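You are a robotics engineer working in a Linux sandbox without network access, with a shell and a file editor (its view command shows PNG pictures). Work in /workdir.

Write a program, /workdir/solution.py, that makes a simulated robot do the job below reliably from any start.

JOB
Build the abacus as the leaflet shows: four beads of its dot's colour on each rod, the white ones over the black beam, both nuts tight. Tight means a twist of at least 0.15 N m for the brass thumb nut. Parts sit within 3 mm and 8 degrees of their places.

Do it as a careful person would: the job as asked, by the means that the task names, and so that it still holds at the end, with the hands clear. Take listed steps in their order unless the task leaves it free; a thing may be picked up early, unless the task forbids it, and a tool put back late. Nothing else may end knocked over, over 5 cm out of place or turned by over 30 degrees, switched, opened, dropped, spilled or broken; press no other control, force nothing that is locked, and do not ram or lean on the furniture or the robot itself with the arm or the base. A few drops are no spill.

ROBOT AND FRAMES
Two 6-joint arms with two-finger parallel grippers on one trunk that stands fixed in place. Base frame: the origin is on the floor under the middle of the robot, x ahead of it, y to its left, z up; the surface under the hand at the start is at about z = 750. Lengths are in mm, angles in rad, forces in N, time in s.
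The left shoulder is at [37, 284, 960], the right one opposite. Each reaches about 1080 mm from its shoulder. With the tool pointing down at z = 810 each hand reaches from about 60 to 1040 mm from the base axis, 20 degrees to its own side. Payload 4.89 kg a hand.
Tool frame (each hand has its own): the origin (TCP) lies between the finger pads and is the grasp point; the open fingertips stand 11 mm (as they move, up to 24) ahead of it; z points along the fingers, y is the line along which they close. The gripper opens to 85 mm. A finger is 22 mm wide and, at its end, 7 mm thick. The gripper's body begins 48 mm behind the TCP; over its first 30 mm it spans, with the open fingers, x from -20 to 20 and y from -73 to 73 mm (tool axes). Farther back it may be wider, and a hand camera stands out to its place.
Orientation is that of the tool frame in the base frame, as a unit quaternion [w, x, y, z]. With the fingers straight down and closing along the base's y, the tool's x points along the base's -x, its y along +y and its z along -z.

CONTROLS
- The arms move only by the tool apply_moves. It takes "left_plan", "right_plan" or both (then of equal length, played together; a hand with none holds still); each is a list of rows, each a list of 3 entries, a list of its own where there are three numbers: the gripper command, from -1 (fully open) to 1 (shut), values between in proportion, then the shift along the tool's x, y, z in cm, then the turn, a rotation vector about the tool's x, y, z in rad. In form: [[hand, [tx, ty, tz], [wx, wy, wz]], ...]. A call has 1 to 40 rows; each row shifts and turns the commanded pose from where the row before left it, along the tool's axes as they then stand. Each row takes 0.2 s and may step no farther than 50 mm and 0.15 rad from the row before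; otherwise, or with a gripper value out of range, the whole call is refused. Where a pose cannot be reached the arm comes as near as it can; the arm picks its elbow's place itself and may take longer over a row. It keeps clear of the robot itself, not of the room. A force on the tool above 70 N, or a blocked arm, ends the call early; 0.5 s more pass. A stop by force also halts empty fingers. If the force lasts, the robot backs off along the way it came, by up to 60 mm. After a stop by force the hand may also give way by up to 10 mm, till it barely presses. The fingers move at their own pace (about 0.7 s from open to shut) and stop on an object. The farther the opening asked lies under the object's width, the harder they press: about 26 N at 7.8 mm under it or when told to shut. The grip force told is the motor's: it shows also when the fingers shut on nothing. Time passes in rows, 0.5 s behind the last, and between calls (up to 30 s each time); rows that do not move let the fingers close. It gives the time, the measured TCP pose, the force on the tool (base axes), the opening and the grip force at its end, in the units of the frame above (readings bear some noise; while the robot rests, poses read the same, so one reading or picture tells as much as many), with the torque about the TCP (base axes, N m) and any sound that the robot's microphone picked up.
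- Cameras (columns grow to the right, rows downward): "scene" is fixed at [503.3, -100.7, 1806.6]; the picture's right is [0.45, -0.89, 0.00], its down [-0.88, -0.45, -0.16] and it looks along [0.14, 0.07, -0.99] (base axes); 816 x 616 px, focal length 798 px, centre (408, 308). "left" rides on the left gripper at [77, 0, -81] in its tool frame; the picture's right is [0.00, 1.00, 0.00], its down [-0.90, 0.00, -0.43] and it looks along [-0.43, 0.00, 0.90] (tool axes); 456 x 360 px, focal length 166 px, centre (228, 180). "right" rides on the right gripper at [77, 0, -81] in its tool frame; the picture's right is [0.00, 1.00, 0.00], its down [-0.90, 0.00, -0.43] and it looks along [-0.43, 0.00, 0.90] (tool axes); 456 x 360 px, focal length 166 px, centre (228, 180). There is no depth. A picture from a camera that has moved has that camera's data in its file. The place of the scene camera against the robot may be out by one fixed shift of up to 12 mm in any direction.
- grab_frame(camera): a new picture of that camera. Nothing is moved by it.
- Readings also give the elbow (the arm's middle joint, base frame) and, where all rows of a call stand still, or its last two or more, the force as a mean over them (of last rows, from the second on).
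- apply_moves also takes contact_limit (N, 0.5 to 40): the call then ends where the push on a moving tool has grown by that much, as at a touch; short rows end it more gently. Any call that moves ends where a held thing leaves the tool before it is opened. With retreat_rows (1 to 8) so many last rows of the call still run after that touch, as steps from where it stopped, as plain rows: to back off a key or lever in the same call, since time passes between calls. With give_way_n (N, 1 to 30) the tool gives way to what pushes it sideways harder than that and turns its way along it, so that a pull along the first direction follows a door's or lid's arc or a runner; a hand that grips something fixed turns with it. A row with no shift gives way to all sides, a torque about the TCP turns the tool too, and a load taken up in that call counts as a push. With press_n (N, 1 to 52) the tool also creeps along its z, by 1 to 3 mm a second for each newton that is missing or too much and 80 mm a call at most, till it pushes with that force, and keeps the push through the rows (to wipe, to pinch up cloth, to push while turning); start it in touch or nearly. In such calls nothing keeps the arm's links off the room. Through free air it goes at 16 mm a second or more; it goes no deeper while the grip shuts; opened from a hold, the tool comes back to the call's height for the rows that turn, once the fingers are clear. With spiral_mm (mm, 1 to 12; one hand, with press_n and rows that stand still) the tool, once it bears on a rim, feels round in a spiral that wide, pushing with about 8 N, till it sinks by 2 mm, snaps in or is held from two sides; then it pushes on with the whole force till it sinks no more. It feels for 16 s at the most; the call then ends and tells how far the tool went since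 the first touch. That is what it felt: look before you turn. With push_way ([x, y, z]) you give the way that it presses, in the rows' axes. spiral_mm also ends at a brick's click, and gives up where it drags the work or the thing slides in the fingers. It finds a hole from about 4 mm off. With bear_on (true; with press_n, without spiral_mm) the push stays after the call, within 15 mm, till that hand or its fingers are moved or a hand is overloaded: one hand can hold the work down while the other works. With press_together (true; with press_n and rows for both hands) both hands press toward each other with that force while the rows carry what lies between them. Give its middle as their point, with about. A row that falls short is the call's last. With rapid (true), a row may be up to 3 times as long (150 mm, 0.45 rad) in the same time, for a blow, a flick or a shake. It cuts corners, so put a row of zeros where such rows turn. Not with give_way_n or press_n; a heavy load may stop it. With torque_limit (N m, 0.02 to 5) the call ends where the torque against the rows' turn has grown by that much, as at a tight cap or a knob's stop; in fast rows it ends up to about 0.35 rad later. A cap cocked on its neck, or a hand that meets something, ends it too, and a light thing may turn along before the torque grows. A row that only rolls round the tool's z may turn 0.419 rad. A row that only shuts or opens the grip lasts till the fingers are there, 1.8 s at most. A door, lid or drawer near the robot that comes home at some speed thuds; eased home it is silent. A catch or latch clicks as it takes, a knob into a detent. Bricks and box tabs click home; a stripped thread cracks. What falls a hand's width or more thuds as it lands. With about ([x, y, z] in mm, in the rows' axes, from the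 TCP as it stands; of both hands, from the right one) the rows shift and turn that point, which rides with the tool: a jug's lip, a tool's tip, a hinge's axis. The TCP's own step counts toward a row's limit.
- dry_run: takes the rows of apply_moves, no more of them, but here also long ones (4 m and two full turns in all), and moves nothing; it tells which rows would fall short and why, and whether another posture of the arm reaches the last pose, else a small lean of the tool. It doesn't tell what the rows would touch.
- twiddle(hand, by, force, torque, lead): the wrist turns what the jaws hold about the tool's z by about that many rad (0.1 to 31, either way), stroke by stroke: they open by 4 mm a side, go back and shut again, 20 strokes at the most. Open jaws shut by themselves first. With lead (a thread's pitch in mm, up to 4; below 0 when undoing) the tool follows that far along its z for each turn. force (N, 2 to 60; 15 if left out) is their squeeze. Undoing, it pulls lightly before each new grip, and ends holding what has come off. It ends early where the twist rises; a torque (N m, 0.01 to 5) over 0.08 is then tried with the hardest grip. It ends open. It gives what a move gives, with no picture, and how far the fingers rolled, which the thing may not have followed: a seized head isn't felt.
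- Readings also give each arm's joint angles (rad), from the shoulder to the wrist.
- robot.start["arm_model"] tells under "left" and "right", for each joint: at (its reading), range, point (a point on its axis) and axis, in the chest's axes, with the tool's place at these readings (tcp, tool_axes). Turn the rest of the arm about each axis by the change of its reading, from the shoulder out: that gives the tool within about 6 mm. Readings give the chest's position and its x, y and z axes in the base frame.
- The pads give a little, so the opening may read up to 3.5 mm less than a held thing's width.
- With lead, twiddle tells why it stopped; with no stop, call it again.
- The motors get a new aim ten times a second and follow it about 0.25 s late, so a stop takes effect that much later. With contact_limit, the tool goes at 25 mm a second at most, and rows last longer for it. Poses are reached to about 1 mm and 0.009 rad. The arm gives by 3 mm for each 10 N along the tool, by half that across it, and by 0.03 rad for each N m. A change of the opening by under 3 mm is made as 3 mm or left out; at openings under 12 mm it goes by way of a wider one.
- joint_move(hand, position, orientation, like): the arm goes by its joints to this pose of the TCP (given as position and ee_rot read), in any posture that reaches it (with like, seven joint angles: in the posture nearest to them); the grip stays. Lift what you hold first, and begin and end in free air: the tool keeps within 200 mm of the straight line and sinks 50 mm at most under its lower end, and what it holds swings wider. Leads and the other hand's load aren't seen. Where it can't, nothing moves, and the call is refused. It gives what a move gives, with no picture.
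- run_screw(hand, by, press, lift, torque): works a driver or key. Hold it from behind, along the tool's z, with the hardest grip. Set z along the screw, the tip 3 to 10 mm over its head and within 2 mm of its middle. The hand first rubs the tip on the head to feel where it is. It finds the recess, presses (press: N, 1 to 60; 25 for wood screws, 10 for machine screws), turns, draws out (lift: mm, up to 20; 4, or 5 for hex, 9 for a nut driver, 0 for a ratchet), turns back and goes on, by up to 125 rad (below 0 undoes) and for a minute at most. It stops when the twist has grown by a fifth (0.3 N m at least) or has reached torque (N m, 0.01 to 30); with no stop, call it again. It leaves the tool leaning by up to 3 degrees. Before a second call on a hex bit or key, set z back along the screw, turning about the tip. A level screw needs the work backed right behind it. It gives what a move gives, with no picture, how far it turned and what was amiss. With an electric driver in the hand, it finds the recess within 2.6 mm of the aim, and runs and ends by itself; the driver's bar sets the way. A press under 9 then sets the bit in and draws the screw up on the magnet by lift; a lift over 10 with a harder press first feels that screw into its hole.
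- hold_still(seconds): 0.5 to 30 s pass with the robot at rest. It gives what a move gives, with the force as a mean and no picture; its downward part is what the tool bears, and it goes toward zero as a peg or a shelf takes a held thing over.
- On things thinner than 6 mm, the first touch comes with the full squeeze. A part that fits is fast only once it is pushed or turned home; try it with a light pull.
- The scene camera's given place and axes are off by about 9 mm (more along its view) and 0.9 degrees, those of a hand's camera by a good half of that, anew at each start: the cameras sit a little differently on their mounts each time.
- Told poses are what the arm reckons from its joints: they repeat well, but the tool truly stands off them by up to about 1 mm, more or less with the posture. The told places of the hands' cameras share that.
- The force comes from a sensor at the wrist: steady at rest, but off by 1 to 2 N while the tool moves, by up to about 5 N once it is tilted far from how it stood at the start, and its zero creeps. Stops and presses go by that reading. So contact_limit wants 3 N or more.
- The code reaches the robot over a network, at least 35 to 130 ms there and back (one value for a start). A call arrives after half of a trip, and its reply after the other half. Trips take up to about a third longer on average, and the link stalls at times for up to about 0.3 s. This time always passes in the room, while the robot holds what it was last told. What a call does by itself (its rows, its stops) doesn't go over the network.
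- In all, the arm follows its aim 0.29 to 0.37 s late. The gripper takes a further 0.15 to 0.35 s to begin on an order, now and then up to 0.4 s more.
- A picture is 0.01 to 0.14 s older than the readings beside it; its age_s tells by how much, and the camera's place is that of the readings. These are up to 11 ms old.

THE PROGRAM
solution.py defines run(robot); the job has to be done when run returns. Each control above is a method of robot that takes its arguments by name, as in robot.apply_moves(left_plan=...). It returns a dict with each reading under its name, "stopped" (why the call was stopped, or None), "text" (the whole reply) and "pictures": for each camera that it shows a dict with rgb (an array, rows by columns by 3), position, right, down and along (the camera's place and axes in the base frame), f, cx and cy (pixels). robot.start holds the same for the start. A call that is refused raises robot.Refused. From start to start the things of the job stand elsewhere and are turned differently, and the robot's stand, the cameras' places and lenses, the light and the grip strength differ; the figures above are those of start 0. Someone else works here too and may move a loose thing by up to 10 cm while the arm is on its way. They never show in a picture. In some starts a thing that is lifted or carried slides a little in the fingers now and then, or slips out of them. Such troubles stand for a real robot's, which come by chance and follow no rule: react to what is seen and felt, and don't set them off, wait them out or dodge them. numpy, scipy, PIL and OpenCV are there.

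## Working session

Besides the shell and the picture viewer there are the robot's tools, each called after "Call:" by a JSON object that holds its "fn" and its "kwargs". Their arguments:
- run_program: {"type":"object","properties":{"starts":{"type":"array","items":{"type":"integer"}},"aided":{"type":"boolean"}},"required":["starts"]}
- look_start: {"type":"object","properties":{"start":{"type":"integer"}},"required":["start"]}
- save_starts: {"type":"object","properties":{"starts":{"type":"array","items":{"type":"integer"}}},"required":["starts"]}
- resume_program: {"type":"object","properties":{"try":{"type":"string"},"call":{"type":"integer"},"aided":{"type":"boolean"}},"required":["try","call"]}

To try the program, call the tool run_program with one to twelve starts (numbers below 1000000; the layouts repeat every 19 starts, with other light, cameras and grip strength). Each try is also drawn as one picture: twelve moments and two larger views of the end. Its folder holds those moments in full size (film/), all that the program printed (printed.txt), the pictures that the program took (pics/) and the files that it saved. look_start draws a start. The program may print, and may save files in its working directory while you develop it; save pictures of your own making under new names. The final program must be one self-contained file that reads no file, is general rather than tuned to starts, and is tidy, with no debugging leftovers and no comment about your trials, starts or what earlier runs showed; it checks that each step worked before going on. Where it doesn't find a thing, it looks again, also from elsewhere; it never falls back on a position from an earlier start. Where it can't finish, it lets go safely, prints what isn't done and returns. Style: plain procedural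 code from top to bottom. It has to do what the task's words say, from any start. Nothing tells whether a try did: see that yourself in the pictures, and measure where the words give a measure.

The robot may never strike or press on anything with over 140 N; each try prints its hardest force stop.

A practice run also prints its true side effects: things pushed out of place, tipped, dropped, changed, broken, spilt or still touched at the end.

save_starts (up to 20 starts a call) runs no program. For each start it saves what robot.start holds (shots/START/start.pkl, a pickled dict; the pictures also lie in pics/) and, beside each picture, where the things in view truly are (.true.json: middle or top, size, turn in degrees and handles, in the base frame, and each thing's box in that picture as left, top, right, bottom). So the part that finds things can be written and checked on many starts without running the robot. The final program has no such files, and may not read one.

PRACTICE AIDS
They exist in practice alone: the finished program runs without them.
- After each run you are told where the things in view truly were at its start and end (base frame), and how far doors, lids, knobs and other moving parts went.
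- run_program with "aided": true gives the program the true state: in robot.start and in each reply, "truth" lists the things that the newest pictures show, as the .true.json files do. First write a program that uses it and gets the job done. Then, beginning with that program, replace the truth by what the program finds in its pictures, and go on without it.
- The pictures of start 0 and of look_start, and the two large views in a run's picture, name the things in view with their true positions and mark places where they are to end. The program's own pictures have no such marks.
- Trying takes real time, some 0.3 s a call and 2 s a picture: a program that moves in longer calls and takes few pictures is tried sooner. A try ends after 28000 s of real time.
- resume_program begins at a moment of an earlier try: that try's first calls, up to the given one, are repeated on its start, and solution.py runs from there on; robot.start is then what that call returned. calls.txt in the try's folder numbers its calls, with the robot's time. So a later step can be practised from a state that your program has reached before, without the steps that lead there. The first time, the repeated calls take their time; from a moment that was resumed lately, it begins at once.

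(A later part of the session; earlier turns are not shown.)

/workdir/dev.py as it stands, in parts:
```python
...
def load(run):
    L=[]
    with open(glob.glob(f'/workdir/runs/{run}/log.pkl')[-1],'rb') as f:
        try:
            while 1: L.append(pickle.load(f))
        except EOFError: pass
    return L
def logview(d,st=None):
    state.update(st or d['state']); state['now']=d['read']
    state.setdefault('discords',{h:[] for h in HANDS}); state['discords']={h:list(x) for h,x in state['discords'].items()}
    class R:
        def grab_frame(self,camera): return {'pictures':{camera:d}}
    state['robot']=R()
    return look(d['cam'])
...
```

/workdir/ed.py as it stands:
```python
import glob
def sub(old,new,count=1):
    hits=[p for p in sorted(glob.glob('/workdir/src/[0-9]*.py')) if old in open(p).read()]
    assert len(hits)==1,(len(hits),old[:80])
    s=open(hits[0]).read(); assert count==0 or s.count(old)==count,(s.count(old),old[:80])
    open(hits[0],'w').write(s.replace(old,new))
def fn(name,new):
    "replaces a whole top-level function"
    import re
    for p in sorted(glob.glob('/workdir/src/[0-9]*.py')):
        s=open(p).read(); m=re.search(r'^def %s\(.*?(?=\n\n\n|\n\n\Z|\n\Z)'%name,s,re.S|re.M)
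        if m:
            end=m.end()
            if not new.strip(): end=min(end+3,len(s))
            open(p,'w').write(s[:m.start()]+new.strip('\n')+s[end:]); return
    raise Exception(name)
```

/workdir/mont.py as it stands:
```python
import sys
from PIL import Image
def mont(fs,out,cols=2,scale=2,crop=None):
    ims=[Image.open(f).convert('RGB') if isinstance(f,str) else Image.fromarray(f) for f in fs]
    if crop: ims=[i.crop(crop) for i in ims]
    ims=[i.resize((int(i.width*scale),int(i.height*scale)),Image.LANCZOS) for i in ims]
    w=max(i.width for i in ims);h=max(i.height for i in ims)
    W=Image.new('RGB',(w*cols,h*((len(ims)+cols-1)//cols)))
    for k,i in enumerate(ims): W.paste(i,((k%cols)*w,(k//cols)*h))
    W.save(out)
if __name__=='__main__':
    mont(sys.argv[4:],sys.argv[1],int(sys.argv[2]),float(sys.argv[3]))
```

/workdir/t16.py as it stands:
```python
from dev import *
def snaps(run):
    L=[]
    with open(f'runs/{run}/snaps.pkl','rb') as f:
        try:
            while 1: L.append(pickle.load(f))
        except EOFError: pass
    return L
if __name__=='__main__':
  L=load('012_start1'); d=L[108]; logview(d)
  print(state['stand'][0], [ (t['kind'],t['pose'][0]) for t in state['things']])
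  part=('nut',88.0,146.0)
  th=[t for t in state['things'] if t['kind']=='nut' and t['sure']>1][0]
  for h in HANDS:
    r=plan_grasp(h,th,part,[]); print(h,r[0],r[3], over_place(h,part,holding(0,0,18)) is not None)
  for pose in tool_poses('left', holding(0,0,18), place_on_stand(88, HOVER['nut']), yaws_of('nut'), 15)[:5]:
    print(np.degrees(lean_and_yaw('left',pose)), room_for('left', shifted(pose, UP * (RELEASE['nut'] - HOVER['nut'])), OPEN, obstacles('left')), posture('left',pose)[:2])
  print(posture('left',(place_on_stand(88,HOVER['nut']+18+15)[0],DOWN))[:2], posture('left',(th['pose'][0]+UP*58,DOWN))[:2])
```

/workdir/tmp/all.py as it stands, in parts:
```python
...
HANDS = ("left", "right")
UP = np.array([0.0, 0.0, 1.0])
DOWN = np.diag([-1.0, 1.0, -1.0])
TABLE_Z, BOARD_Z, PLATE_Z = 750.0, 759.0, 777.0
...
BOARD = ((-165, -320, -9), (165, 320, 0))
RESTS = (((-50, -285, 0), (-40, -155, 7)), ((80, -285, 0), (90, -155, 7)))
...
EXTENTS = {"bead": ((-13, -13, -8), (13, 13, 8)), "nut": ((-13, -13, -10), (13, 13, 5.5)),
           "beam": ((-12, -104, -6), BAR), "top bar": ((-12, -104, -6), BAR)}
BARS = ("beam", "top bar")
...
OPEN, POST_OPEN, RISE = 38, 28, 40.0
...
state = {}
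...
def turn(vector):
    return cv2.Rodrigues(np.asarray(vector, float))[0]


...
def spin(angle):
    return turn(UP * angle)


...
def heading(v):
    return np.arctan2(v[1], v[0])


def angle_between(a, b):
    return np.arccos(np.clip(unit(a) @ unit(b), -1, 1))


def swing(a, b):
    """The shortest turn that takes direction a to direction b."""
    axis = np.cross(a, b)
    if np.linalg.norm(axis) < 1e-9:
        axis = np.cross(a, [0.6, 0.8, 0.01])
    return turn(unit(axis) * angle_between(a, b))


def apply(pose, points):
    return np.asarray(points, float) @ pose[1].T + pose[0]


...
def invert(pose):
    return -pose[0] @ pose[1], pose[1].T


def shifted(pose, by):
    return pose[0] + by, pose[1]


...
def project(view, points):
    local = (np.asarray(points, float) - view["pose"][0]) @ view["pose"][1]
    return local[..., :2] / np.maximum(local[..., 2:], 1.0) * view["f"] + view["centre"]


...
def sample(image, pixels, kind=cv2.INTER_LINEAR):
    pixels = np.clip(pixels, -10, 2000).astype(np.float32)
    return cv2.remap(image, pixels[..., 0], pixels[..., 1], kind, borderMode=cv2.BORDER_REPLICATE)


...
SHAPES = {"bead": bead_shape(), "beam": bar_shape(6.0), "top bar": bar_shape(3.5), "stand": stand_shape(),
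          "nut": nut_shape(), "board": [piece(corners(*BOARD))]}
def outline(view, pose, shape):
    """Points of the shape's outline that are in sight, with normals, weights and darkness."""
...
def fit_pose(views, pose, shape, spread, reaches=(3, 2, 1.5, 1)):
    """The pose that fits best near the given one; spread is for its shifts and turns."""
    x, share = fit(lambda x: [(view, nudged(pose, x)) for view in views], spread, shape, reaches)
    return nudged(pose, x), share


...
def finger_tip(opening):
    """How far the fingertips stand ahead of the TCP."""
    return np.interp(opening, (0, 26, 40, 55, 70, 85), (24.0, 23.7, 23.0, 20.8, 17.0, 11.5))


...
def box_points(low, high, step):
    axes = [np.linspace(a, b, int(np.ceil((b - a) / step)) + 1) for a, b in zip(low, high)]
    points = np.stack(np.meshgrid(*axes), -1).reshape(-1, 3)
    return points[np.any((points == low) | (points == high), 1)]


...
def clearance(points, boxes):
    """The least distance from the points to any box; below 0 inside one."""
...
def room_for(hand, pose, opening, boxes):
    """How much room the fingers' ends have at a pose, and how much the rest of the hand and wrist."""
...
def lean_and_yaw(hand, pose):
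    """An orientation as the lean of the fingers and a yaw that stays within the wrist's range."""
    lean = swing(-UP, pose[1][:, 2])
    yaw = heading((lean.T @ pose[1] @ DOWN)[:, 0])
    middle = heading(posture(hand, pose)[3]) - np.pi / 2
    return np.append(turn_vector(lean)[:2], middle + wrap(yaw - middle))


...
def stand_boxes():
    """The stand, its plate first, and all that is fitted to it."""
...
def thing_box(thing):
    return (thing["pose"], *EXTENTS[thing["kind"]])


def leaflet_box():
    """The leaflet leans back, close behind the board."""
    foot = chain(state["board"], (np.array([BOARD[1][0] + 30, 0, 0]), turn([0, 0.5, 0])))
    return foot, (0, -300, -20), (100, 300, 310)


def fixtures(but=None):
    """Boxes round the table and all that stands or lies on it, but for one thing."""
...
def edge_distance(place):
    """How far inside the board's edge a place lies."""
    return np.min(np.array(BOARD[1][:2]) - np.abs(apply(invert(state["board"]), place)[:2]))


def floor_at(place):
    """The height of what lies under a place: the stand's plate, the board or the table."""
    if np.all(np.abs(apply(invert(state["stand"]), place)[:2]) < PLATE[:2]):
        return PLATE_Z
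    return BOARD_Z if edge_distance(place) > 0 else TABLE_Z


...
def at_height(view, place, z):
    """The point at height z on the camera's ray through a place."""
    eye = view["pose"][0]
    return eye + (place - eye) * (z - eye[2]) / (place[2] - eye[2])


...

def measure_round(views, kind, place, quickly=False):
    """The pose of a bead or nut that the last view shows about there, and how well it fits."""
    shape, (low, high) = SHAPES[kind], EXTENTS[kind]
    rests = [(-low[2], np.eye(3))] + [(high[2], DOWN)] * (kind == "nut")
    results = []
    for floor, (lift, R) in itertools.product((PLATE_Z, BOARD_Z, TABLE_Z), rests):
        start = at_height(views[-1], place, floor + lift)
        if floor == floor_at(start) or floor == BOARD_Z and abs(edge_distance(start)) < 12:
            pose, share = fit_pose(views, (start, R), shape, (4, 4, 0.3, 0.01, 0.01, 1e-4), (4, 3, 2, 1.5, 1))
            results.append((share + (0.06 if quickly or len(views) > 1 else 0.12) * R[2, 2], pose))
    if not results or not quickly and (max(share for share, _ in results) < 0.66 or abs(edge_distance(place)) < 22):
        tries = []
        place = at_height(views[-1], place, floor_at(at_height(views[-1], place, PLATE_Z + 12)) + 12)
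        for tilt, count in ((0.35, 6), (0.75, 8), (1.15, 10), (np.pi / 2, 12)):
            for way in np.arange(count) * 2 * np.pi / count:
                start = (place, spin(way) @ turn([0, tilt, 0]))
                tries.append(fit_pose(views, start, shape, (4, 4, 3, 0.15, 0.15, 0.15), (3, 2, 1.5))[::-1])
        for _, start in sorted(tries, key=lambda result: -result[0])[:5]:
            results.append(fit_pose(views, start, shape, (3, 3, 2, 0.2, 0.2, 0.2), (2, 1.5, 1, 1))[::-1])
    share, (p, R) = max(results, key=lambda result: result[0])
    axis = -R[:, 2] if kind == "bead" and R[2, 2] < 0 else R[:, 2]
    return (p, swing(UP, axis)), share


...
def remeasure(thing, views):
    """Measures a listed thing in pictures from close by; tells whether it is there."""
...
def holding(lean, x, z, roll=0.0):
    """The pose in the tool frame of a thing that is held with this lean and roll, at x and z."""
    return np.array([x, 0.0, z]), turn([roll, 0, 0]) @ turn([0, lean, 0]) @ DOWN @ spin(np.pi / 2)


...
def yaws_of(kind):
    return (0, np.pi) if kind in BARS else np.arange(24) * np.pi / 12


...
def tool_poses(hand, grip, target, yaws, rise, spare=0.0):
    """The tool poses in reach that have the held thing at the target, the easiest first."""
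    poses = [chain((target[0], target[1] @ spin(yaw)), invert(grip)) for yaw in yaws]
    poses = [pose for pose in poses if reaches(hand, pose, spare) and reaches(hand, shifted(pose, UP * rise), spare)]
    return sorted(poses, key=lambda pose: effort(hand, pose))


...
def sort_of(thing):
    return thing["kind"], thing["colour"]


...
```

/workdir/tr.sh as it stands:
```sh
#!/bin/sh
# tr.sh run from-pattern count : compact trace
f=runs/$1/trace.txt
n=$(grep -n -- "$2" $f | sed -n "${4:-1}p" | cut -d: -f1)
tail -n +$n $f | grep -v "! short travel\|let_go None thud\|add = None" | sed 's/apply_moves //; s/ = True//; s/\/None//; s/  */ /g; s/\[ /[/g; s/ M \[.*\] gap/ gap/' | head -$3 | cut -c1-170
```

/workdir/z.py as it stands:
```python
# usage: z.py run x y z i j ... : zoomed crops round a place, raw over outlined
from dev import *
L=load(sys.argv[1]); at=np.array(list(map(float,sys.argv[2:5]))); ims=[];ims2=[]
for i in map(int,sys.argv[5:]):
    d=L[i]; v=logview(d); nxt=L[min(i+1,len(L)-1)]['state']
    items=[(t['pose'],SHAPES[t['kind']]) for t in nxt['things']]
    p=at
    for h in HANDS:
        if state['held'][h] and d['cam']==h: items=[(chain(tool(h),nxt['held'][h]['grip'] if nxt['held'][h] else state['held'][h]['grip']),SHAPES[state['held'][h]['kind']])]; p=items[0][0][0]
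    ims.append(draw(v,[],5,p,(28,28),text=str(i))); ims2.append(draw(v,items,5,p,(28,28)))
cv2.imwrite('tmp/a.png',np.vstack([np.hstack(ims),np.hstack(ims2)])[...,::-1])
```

View /workdir/tmp/a.png

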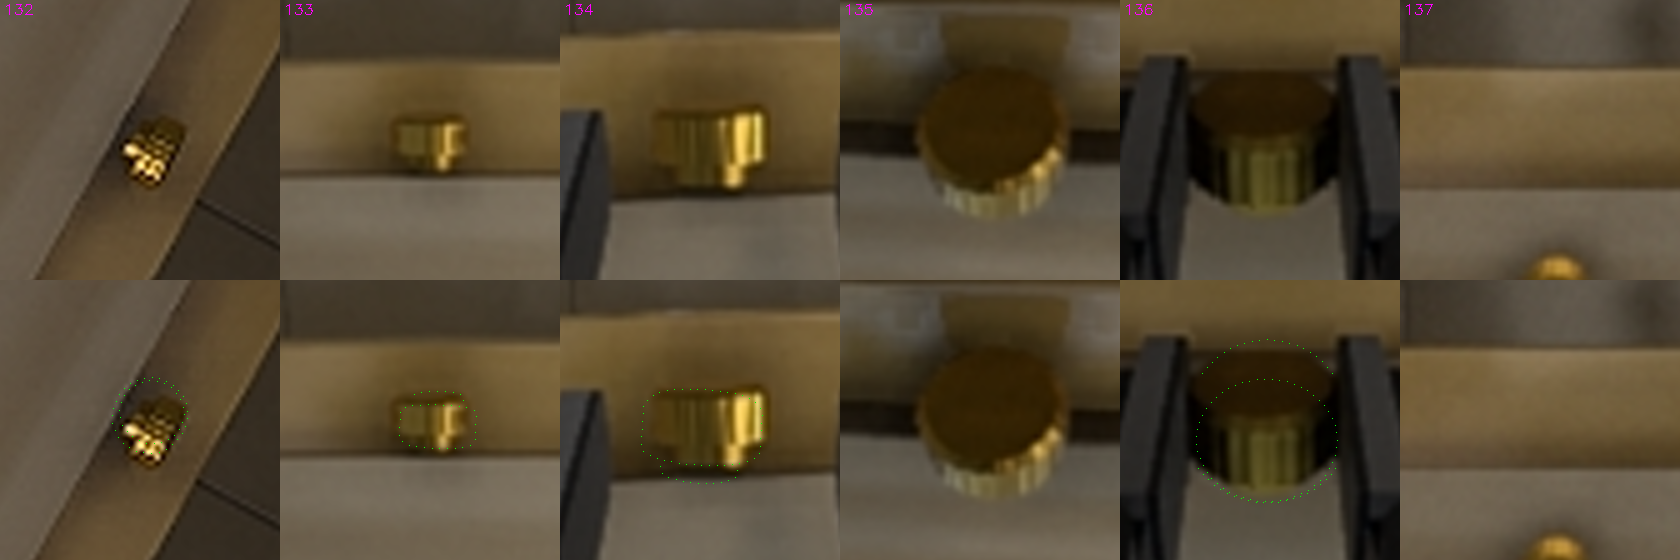

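```bash
cd /workdir && cat > t22.py <<'E'
from dev import *
L=load('013_start15')
def views_of(idx):
    V=[]
    for i in idx:
        v=logview(L[i]); V.append(dict(v,screens=v['screens']+stand_boxes()[1:]))
    return V
def rest(kind,tilt):
    R=turn([0,tilt,0]); pts=np.vstack([p['points'] for p in SHAPES[kind]])
    return -(pts@R.T)[:,2].min(),R
def hyps(V,place,floor,kind='nut'):
    out=[]
    for tilt in (0,0.85,np.pi/2,np.pi):
        lift,R=rest(kind,tilt); best=[]
        for way in (np.arange(12)*np.pi/6 if 0<tilt<3 else (0,)):
            start=(at_height(V[-1],place,floor+lift),spin(way)@R)
            p,s=fit_pose(V,start,SHAPES[kind],(4,4,.3,.01,.01,.3 if 0<tilt<3 else 1e-4),(4,3,2,1.5,1))
            best.append((s,p))
        s,p=max(best,key=lambda r:r[0])
        out.append('t%.0f %.2f %s az%.0f'%(np.degrees(tilt),s,p[0].round(1),np.degrees(heading(p[1][:,2]))))
    return out
for idx in ([133],[134],[135],[133,134],[133,135],[133,134,135],[132,133,134,135]):
    t=time.time(); print(idx,*hyps(views_of(idx),np.array([574.,-12,762]),750),'%.1fs'%(time.time()-t),sep=' | ')
for idx in ([139],[140],[142],[143],[139,140],[142,143],[139,140,143]):
    t=time.time(); print(idx,*hyps(views_of(idx),np.array([619.,-8,766]),759),'%.1fs'%(time.time()-t),sep=' | ')
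E
python3 t22.py; python3 z.py 013_start15 619 -8 765 138 139 140 142 143
```

```text
[133] | t0 0.40 [575.2 -13.5 760. ] az-63 | t49 0.45 [575.6 -13.8 762.8] az24 | t90 0.48 [574.2 -12.5 762.6] az-82 | t180 0.30 [577.  -11.3 755.5] az-66 | 0.3s
[134] | t0 0.29 [573.8 -12.9 760. ] az43 | t49 0.36 [573.6 -10.7 762.8] az53 | t90 0.47 [573.9 -11.4 762.6] az173 | t180 0.33 [574.  -10.6 755.5] az-126 | 0.3s
[135] | t0 0.39 [574.5 -11.2 760. ] az175 | t49 0.37 [571.3 -10.3 762.8] az-142 | t90 0.46 [569.9  -9.4 762.6] az180 | t180 0.32 [577.9 -11.6 755.4] az-170 | 0.4s
[133, 134] | t0 0.30 [574.6 -13.4 760. ] az-28 | t49 0.38 [573.7 -10.8 762.8] az49 | t90 0.43 [574.3 -11.4 762.6] az175 | t180 0.32 [574.3 -10.5 755.5] az-123 | 0.6s
[133, 135] | t0 0.36 [574.6 -11.5 760. ] az-152 | t49 0.33 [571.5 -10.1 762.7] az-148 | t90 0.48 [570.6  -9.5 762.4] az179 | t180 0.28 [578.3 -11.6 755.4] az-158 | 0.7s
[133, 134, 135] | t0 0.28 [574.3 -12.6 760. ] az-123 | t49 0.33 [573.6 -10.7 762.7] az46 | t90 0.33 [574.4 -11.2 762.6] az176 | t180 0.22 [582.2 -12.3 755.6] az-12 | 1.0s
[132, 133, 134, 135] | t0 0.30 [574.4 -13.  760. ] az-120 | t49 0.33 [573.6 -10.8 762.7] az46 | t90 0.35 [574.4 -11.3 762.6] az177 | t180 0.23 [582.  -12.4 755.6] az-2 | 1.2s
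[139] | t0 0.39 [619.   -7.8 769. ] az177 | t49 0.61 [619.8  -7.1 771.8] az121 | t90 0.52 [619.2  -7.3 771.6] az-20 | t180 0.61 [620.   -7.6 764.5] az-24 | 0.3s
[140] | t0 0.30 [616.7  -9.  769. ] az41 | t49 0.45 [619.6  -7.3 771.8] az120 | t90 0.51 [619.1  -8.  771.6] az1 | t180 0.57 [619.6  -7.9 764.5] az19 | 0.3s
[142] | t0 0.42 [617.7  -8.1 769. ] az-157 | t49 0.59 [619.3  -7.  771.8] az122 | t90 0.54 [619.   -7.9 771.6] az-3 | t180 0.64 [619.9  -7.7 764.5] az-19 | 0.3s
[143] | t0 0.38 [618.2  -6.5 769. ] az-65 | t49 0.40 [616.2  -5.  771.8] az-164 | t90 0.33 [616.7  -1.9 771.6] az102 | t180 0.57 [619.5  -8.2 764.5] az146 | 0.4s
[139, 140] | t0 0.38 [618.   -7.9 769. ] az-164 | t49 0.52 [619.7  -7.2 771.8] az121 | t90 0.53 [619.3  -7.9 771.6] az0 | t180 0.57 [619.7  -7.9 764.5] az-6 | 0.6s
[142, 143] | t0 0.36 [618.1  -6.8 769. ] az-145 | t49 0.36 [619.4  -8.3 771.8] az-69 | t90 0.30 [617.1  -2.  771.6] az106 | t180 0.58 [619.6  -8.  764.6] az-104 | 0.6s
[139, 140, 143] | t0 0.35 [618.2  -7.  768.9] az-163 | t49 0.35 [619.5  -7.2 771.7] az132 | t90 0.33 [619.2  -7.9 771.6] az-3 | t180 0.57 [619.6  -8.  764.6] az0 | 0.9s
```

View /workdir/tmp/a.png

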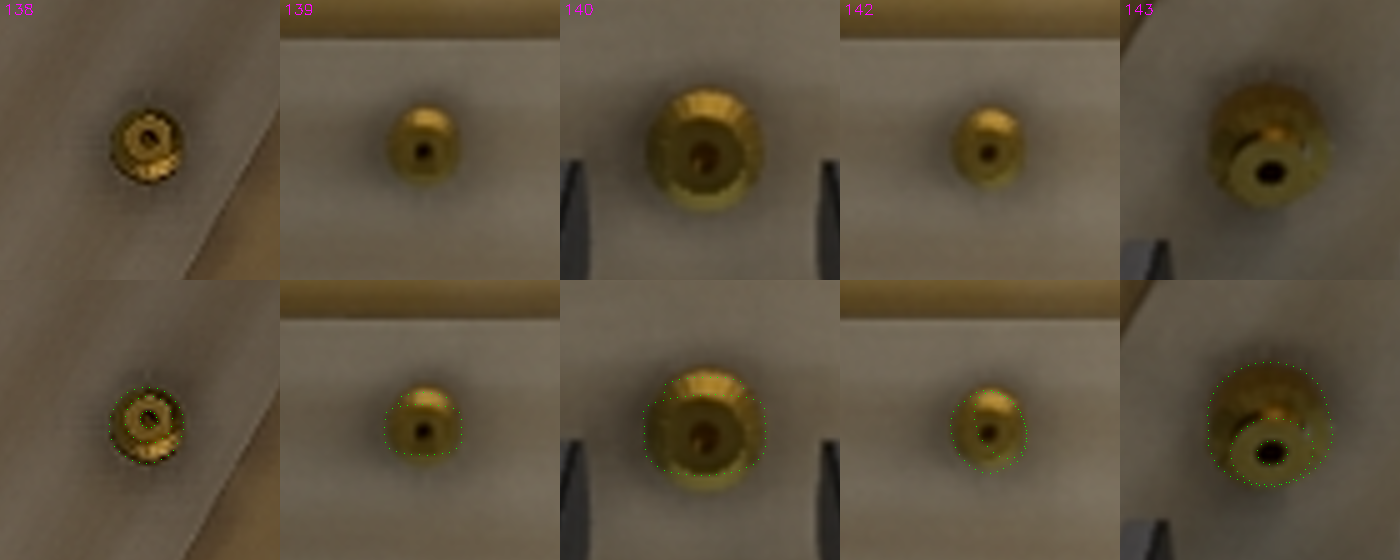

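```bash
cd /workdir && ./tr.sh 013_start4 "c341 .*add>" 12; cat > t23.py <<'E'
import sys; sys.argv=sys.argv[:1]
from t17 import *
L=load('013_start4'); v=logview(L[81]); V=[dict(v,screens=v['screens']+stand_boxes()[1:])]
th=[t for t in state['things'] if np.linalg.norm(t['pose'][0]-(670,333,762))<15][0]
remeasure(th,[v]); print(th['pose'][0],th['pose'][1][:,2],apply(invert(state['board']),th['pose'][0]),state['board'][0])
print([(sort_of(t),(t['pose'][0]-th['pose'][0]).round()) for t in state['things'] if np.linalg.norm(t['pose'][0]-th['pose'][0])<120])
boxes=fixtures(th)
for hand in HANDS[:1]:
  for lean in np.radians((35,-35,45,-45,60,-60,75,-75)):
    for pose in tool_poses(hand, holding(lean, 0, 18), th["pose"], yaws_of('bead'), RISE):
        if pose[1][2,2]>-0.62: continue
        o=[]
        low=-6*np.sign(pose[1][2,0])
        for x,depth in ((0,4),(low,3),(0,1),(low,1),(1.5*low,2.5)):
            grip=holding(lean,x,finger_tip(26)-depth); g=(th['pose'][0]-pose[1]@grip[0],pose[1])
            o.append('%.1f/%.0f'%room_for(hand,g,OPEN,boxes))
        print(hand,round(np.degrees(lean)),np.degrees(lean_and_yaw(hand,pose)).round(),'yz %.2f'%pose[1][2,1],*o)
E
python3 t23.py; python3 z.py 013_start4 670 333 762 80 81 95
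```

```text
 626 c341 p80 add> ('bead', 45.0, 56.0) red
 626 c341 p80 take> bead/red@[672.1 338.4 758. ] t0 s0.66 ('bead', 'red') ('bead', 45.0, 56.0)
 630 c344 p81 track_stand [910.67 30.78 776.93] -0.0023 sh 0.82
 630 c344 p81 remeasure bead/red@[671. 333.5 762. ] t72 s0.66 last 0.56
 630 c344 p81 take = None 
 634 c346 p82 track_stand [909.67 29.96 777.09] 0.0007 sh 0.76
 634 c346 p82 survey = None be1.12 to1.11 nu1.08 nu0.81 re0.35 re0.66 nu0.52 wh1.04 wh0.94 wh0.51 wh1.04 nu0.35 wh0.30
 634 c347 p83 track_stand [909.66 29.98 777.09] 0.0007 sh 0.76
 634 c347 p83 survey = None be1.13 to1.11 nu1.10 nu0.82 re0.39 re0.64 nu0.52 wh1.03 wh0.92 wh0.52 wh1.05 nu0.34 wh0.28
 634 c347 p83 search> 
 744 c374 p94 search = None 
 744 c374 p94 take> bead/red@[672.1 338.3 758. ] t0 s0.64 ('bead', 'red') ('bead', 45.0, 56.0)
[671.02 333.47 762.04] [0.78 0.55 0.31] [-178.09  303.74    3.04] [849.65  30.05 758.99]
[(('bead', 'red'), array([0., 0., 0.]))]
left 35 [-24.  29.  32.] yz -0.08 -4.0/21 0.3/25 -2.3/23 1.3/27 2.6/27
left 35 [-32.  24.  22.] yz -0.33 -5.3/12 -1.3/16 -3.1/14 0.3/17 0.8/18
left 35 [-17.  34.  41.] yz 0.16 -4.2/11 -2.9/16 -3.8/14 -4.4/17 -3.1/18
left 35 [-41.  21.  13.] yz -0.55 -9.9/-1 -6.5/3 -7.8/1 -5.1/4 -4.7/5
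left 35 [-10.  40.  51.] yz 0.40 -7.0/-1 -4.3/2 -4.7/1 -4.5/4 -4.1/4
left 35 [-5. 48. 61.] yz 0.61 -11.1/-4 -7.9/-2 -9.0/-3 -6.5/-0 -6.3/-1
left -35 [ -17.   34. -139.] yz -0.16 -4.2/11 -2.9/16 -3.8/14 -4.4/17 -3.1/18
left -35 [ -10.   40. -129.] yz -0.40 -7.0/-1 -4.3/2 -4.7/1 -4.5/4 -4.1/4
left -35 [  -5.   48. -119.] yz -0.61 -11.1/-4 -7.9/-2 -9.0/-3 -6.5/-0 -6.3/-1
left 45 [-19.  20.  32.] yz -0.08 -3.3/25 0.3/29 -0.7/28 2.0/30 2.7/30
left 45 [-28.  15.  24.] yz -0.33 -4.1/17 -0.7/21 -1.5/20 0.9/23 0.9/22
left 45 [-10.  27.  40.] yz 0.16 -3.2/18 -3.4/21 -3.7/20 -3.9/23 -3.5/23
left 45 [-38.  11.  16.] yz -0.55 -8.7/4 -6.0/7 -6.4/7 -4.4/9 -4.6/9
left 45 [-2. 34. 49.] yz 0.40 -5.7/4 -4.4/7 -3.7/7 -3.2/9 -3.3/9
left 45 [-49.   8.   7.] yz -0.73 -11.9/-7 -9.9/-5 -9.9/-5 -8.6/-4 -9.0/-4
left 45 [ 5. 43. 57.] yz 0.61 -9.9/-2 -7.4/-3 -7.7/-3 -5.9/-4 -6.1/-4
left -45 [ -10.   27. -140.] yz -0.16 -3.2/18 -3.4/21 -3.7/20 -3.9/23 -3.5/23
left -45 [ -19.   20. -148.] yz 0.08 -3.3/25 0.3/29 -0.7/28 2.0/30 2.7/30
left -45 [  -2.   34. -131.] yz -0.40 -5.7/4 -4.4/7 -3.7/7 -3.2/9 -3.3/9
left -45 [   5.   43. -123.] yz -0.61 -9.9/-2 -7.4/-3 -7.7/-3 -5.9/-4 -6.1/-4
left -45 [-49.   8. 187.] yz 0.73 -11.9/-7 -9.9/-5 -9.9/-5 -8.6/-4 -9.0/-4
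left 60 [-11.   7.  33.] yz -0.08 -0.9/30 1.3/32 2.0/33 3.2/34 2.7/34
left 60 [-0. 15. 39.] yz 0.16 -3.7/23 -4.4/25 -3.9/26 -2.7/27 -3.5/26
left 60 [-22.   1.  27.] yz -0.33 -1.8/25 0.2/27 1.0/28 2.1/29 1.2/28
left 60 [10. 24. 45.] yz 0.40 -4.0/12 -4.3/13 -3.9/14 -4.1/15 -4.0/14
left 60 [-34.  -5.  20.] yz -0.55 -6.6/11 -5.1/12 -4.2/13 -3.4/14 -4.3/13
left 60 [-46.  -9.  14.] yz -0.73 -10.1/-2 -9.1/-2 -8.0/-0 -7.8/-0 -8.7/-1
left 60 [18. 33. 52.] yz 0.61 -7.9/-2 -6.5/-1 -5.5/-0 -4.9/0 -5.8/-0
left 60 [26. 44. 59.] yz 0.78 -10.8/-6 -10.2/-6 -9.0/-5 -8.9/-4 -9.8/-5
left -60 [ -11.    7. -147.] yz 0.08 -0.9/30 1.3/32 2.0/33 3.2/34 2.7/34
left -60 [  -0.   15. -141.] yz -0.16 -3.7/23 -4.4/25 -3.9/26 -2.7/27 -3.5/26
left -60 [  10.   24. -135.] yz -0.40 -4.0/12 -4.3/13 -3.9/14 -4.1/15 -4.0/14
left -60 [  18.   33. -128.] yz -0.61 -7.9/-2 -6.5/-1 -5.5/-0 -4.9/0 -5.8/-0
left -60 [  26.   44. -121.] yz -0.78 -10.8/-6 -10.2/-6 -9.0/-5 -8.9/-4 -9.8/-5
left 75 [-2. -5. 34.] yz -0.08 1.5/33 2.4/34 4.4/36 4.4/36 3.0/35
left 75 [ 9.  3. 38.] yz 0.16 -4.4/25 -3.5/27 -1.5/28 -1.6/29 -2.9/27
left 75 [-15. -13.  29.] yz -0.33 -0.6/27 0.8/29 2.3/30 2.7/31 1.4/29
left 75 [20. 13. 42.] yz 0.40 -3.8/14 -4.3/15 -4.1/17 -4.2/17 -4.3/16
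left 75 [-28. -19.  25.] yz -0.55 -6.3/12 -4.9/13 -3.9/14 -3.3/15 -4.2/14
left 75 [31. 23. 47.] yz 0.61 -8.0/-3 -6.6/-1 -5.6/-0 -5.0/0 -5.8/-1
left 75 [-41. -25.  20.] yz -0.73 -11.1/-5 -9.6/-3 -9.1/-3 -8.3/-2 -8.9/-3
left -75 [  -2.   -5. -146.] yz 0.08 1.5/33 2.4/34 4.4/36 4.4/36 3.0/35
left -75 [   9.    3. -142.] yz -0.16 -4.4/25 -3.5/27 -1.5/28 -1.6/29 -2.9/27
left -75 [ -15.  -13. -151.] yz 0.33 -0.6/27 0.8/29 2.3/30 2.7/31 1.4/29
left -75 [  20.   13. -138.] yz -0.40 -3.8/14 -4.3/15 -4.1/17 -4.2/17 -4.3/16
left -75 [  31.   23. -133.] yz -0.61 -8.0/-3 -6.6/-1 -5.6/-0 -5.0/0 -5.8/-1
```

View /workdir/tmp/a.png

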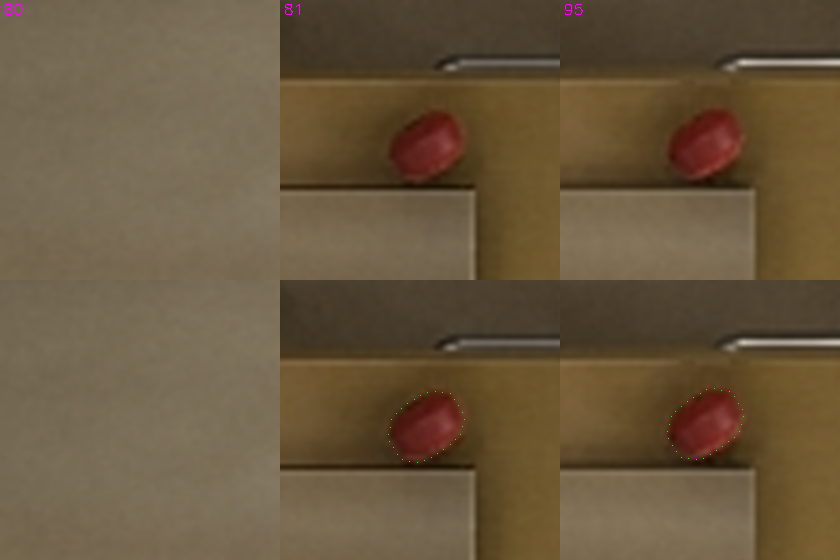

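```bash
cd /workdir && cp -r src src_v3 && cat > tmp/e1.py <<'E'
import sys; sys.path.insert(0,'/workdir')
from ed import *
fn('measure_round','''
def afloat(kind, pose):
    """A penalty for a pose in which a thing would hang in the air or be sunk into what it lies on."""
    points = box_points(*EXTENTS[kind], 6) if kind in BARS else np.vstack([part["points"] for part in SHAPES[kind]])
    return np.clip(0.03 * (abs(clearance(apply(pose, points), floors() + stand_boxes()[:1])) - 2), 0, 0.15)


def best_shift(views, pose, shape, shifts):
    """Of the shifted poses, the one with the most contrast along its outline: (contrast, pose)."""
    total, count = np.zeros(len(shifts)), 1.0
    for view in views:
        local, normals, weight, _ = outline(view, pose, shape)
        if len(local):
            pixels = project(view, apply(pose, local) + shifts[:, None])
            change = sample(view["rgb"], pixels + 0.75 * normals) - sample(view["rgb"], pixels - 0.75 * normals)
            total += np.clip((np.linalg.norm(change, axis=2) - 6) / 25, 0, 1) @ weight
            count += weight.sum()
    return total.max() / count, shifted(pose, shifts[np.argmax(total)])


def measure_round(views, kind, place, quickly=False):
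    """The pose of a bead or nut that the last view shows about there, and how well it fits."""
    shape, (low, high) = SHAPES[kind], EXTENTS[kind]
    rests = [(-low[2], np.eye(3))] + [(high[2], DOWN)] * (kind == "nut")
    results = []
    for floor, (lift, R) in itertools.product((PLATE_Z, BOARD_Z, TABLE_Z), rests):
        start = at_height(views[-1], place, floor + lift)
        if floor == floor_at(start) or floor == BOARD_Z and abs(edge_distance(start)) < 12:
            pose, share = fit_pose(views, (start, R), shape, (4, 4, 0.3, 0.01, 0.01, 1e-4), (4, 3, 2, 1.5, 1))
            results.append((share + (0.06 if quickly or len(views) > 1 else 0.12) * max(R[2, 2], -quickly), pose))
    if not results or not quickly and (max(share for share, _ in results) < 0.66 or abs(edge_distance(place)) < 22):
        tries = []
        place = at_height(views[-1], place, floor_at(at_height(views[-1], place, PLATE_Z + 12)) + 12)
        shifts = np.array(list(itertools.product(*[np.arange(-6, 6.1, 1.5)] * 2, (-1.5, 0.5, 2.5))))
        for tilt, count in ((0.35, 6), (0.8, 10), (1.2, 12), (np.pi / 2, 16)):
            for way in np.arange(count) * 2 * np.pi / count:
                start = best_shift(views, (place, spin(way) @ turn([0, tilt, 0])), shape, shifts)[1]
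                tries.append(fit_pose(views, start, shape, (2, 2, 2, 0.15, 0.15, 0.15), (2, 1.5))[::-1])
        for _, start in sorted(tries, key=lambda result: -result[0])[:5]:
            pose, share = fit_pose(views, start, shape, (3, 3, 2, 0.2, 0.2, 0.2), (2, 1.5, 1, 1))
            results.append((share - afloat(kind, pose), pose))
    share, (p, R) = max(results, key=lambda result: result[0])
    axis = -R[:, 2] if kind == "bead" and R[2, 2] < 0 else R[:, 2]
    return (p, swing(UP, axis)), share
''')
fn('fixtures','''
def floors():
    """Boxes round the table, the board and its rests."""
    boxes = [((np.zeros(3), np.eye(3)), (0, -2000, 0), (2000, 2000, TABLE_Z))]
    return boxes + [(state["board"], low, high) for low, high in (BOARD,) + RESTS if state["board"] is not None]


def fixtures(but=None):
    """Boxes round the table and all that stands or lies on it, but for one thing."""
    boxes = floors() + stand_boxes() + ([leaflet_box()] if state["board"] is not None else [])
    return boxes + [thing_box(thing) for thing in state["things"]
                    if but is None or np.linalg.norm(thing["pose"][0] - but["pose"][0]) > 6]
''')
E
python3 tmp/e1.py; cat > t24.py <<'E'
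from dev import *
def views_of(L,idx):
    V=[]
    for i in idx:
        v=logview(L[i]); V.append(dict(v,screens=v['screens']+stand_boxes()[1:]))
    return V
def show(L,idx,kind,place):
    t=time.time(); p,s=measure_round(views_of(L,idx),kind,np.array(place,float))
    print(idx,'%.2f %s t%.0f az%.0f  %.1fs'%(s,p[0].round(1),np.degrees(angle_between(p[1][:,2],UP)),np.degrees(heading(p[1][:,2])),time.time()-t))
if __name__=='__main__':
  L=load('013_start15')
  for idx in ([133],[134],[135],[133,134],[133,135],[133,134,135],[135,133,134]): show(L,idx,'nut',(574.,-12,762))
  for idx in ([139],[140],[142],[143],[139,140],[142,143],[139,140,143]): show(L,idx,'nut',(619.,-8,766))
  L=load('013_start4')
  for idx in ([81],[95],[81,95]): show(L,idx,'bead',(672,338,758))
E
python3 t24.py
```

```text
[133] 0.53 [579.6 -10.4 760.5] t86 az-1  0.5s
[134] 0.57 [573.7 -11.6 764.3] t87 az175  0.5s
[135] 0.51 [574.5 -11.2 760. ] t0 az175  0.5s
[133, 134] 0.51 [574.1 -11.4 762. ] t87 az174  0.9s
[133, 135] 0.50 [570.9  -9.5 762. ] t90 az180  0.9s
[133, 134, 135] 0.42 [571.7  -9.5 762.1] t93 az179  1.4s
[135, 133, 134] 0.42 [571.7  -9.5 762.1] t93 az179  1.5s
[139] 0.62 [619.3  -7.9 773.4] t94 az1  0.4s
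[140] 0.57 [619.6  -7.9 764.5] t180 az19  0.5s
[142] 0.64 [619.9  -7.7 764.5] t180 az-19  0.4s
[143] 0.57 [619.5  -8.2 764.5] t180 az146  0.5s
[139, 140] 0.57 [619.9  -7.9 769.4] t94 az1  0.9s
[142, 143] 0.58 [619.6  -8.  764.6] t180 az-104  0.9s
[139, 140, 143] 0.57 [619.6  -8.  764.6] t180 az0  1.4s
[81] 0.80 [671.2 333.5 760.4] t72 az33  0.3s
[95] 0.82 [670.6 333.4 760.4] t89 az-148  0.3s
[81, 95] 0.80 [670.8 333.3 760.6] t89 az-145  0.5s
```

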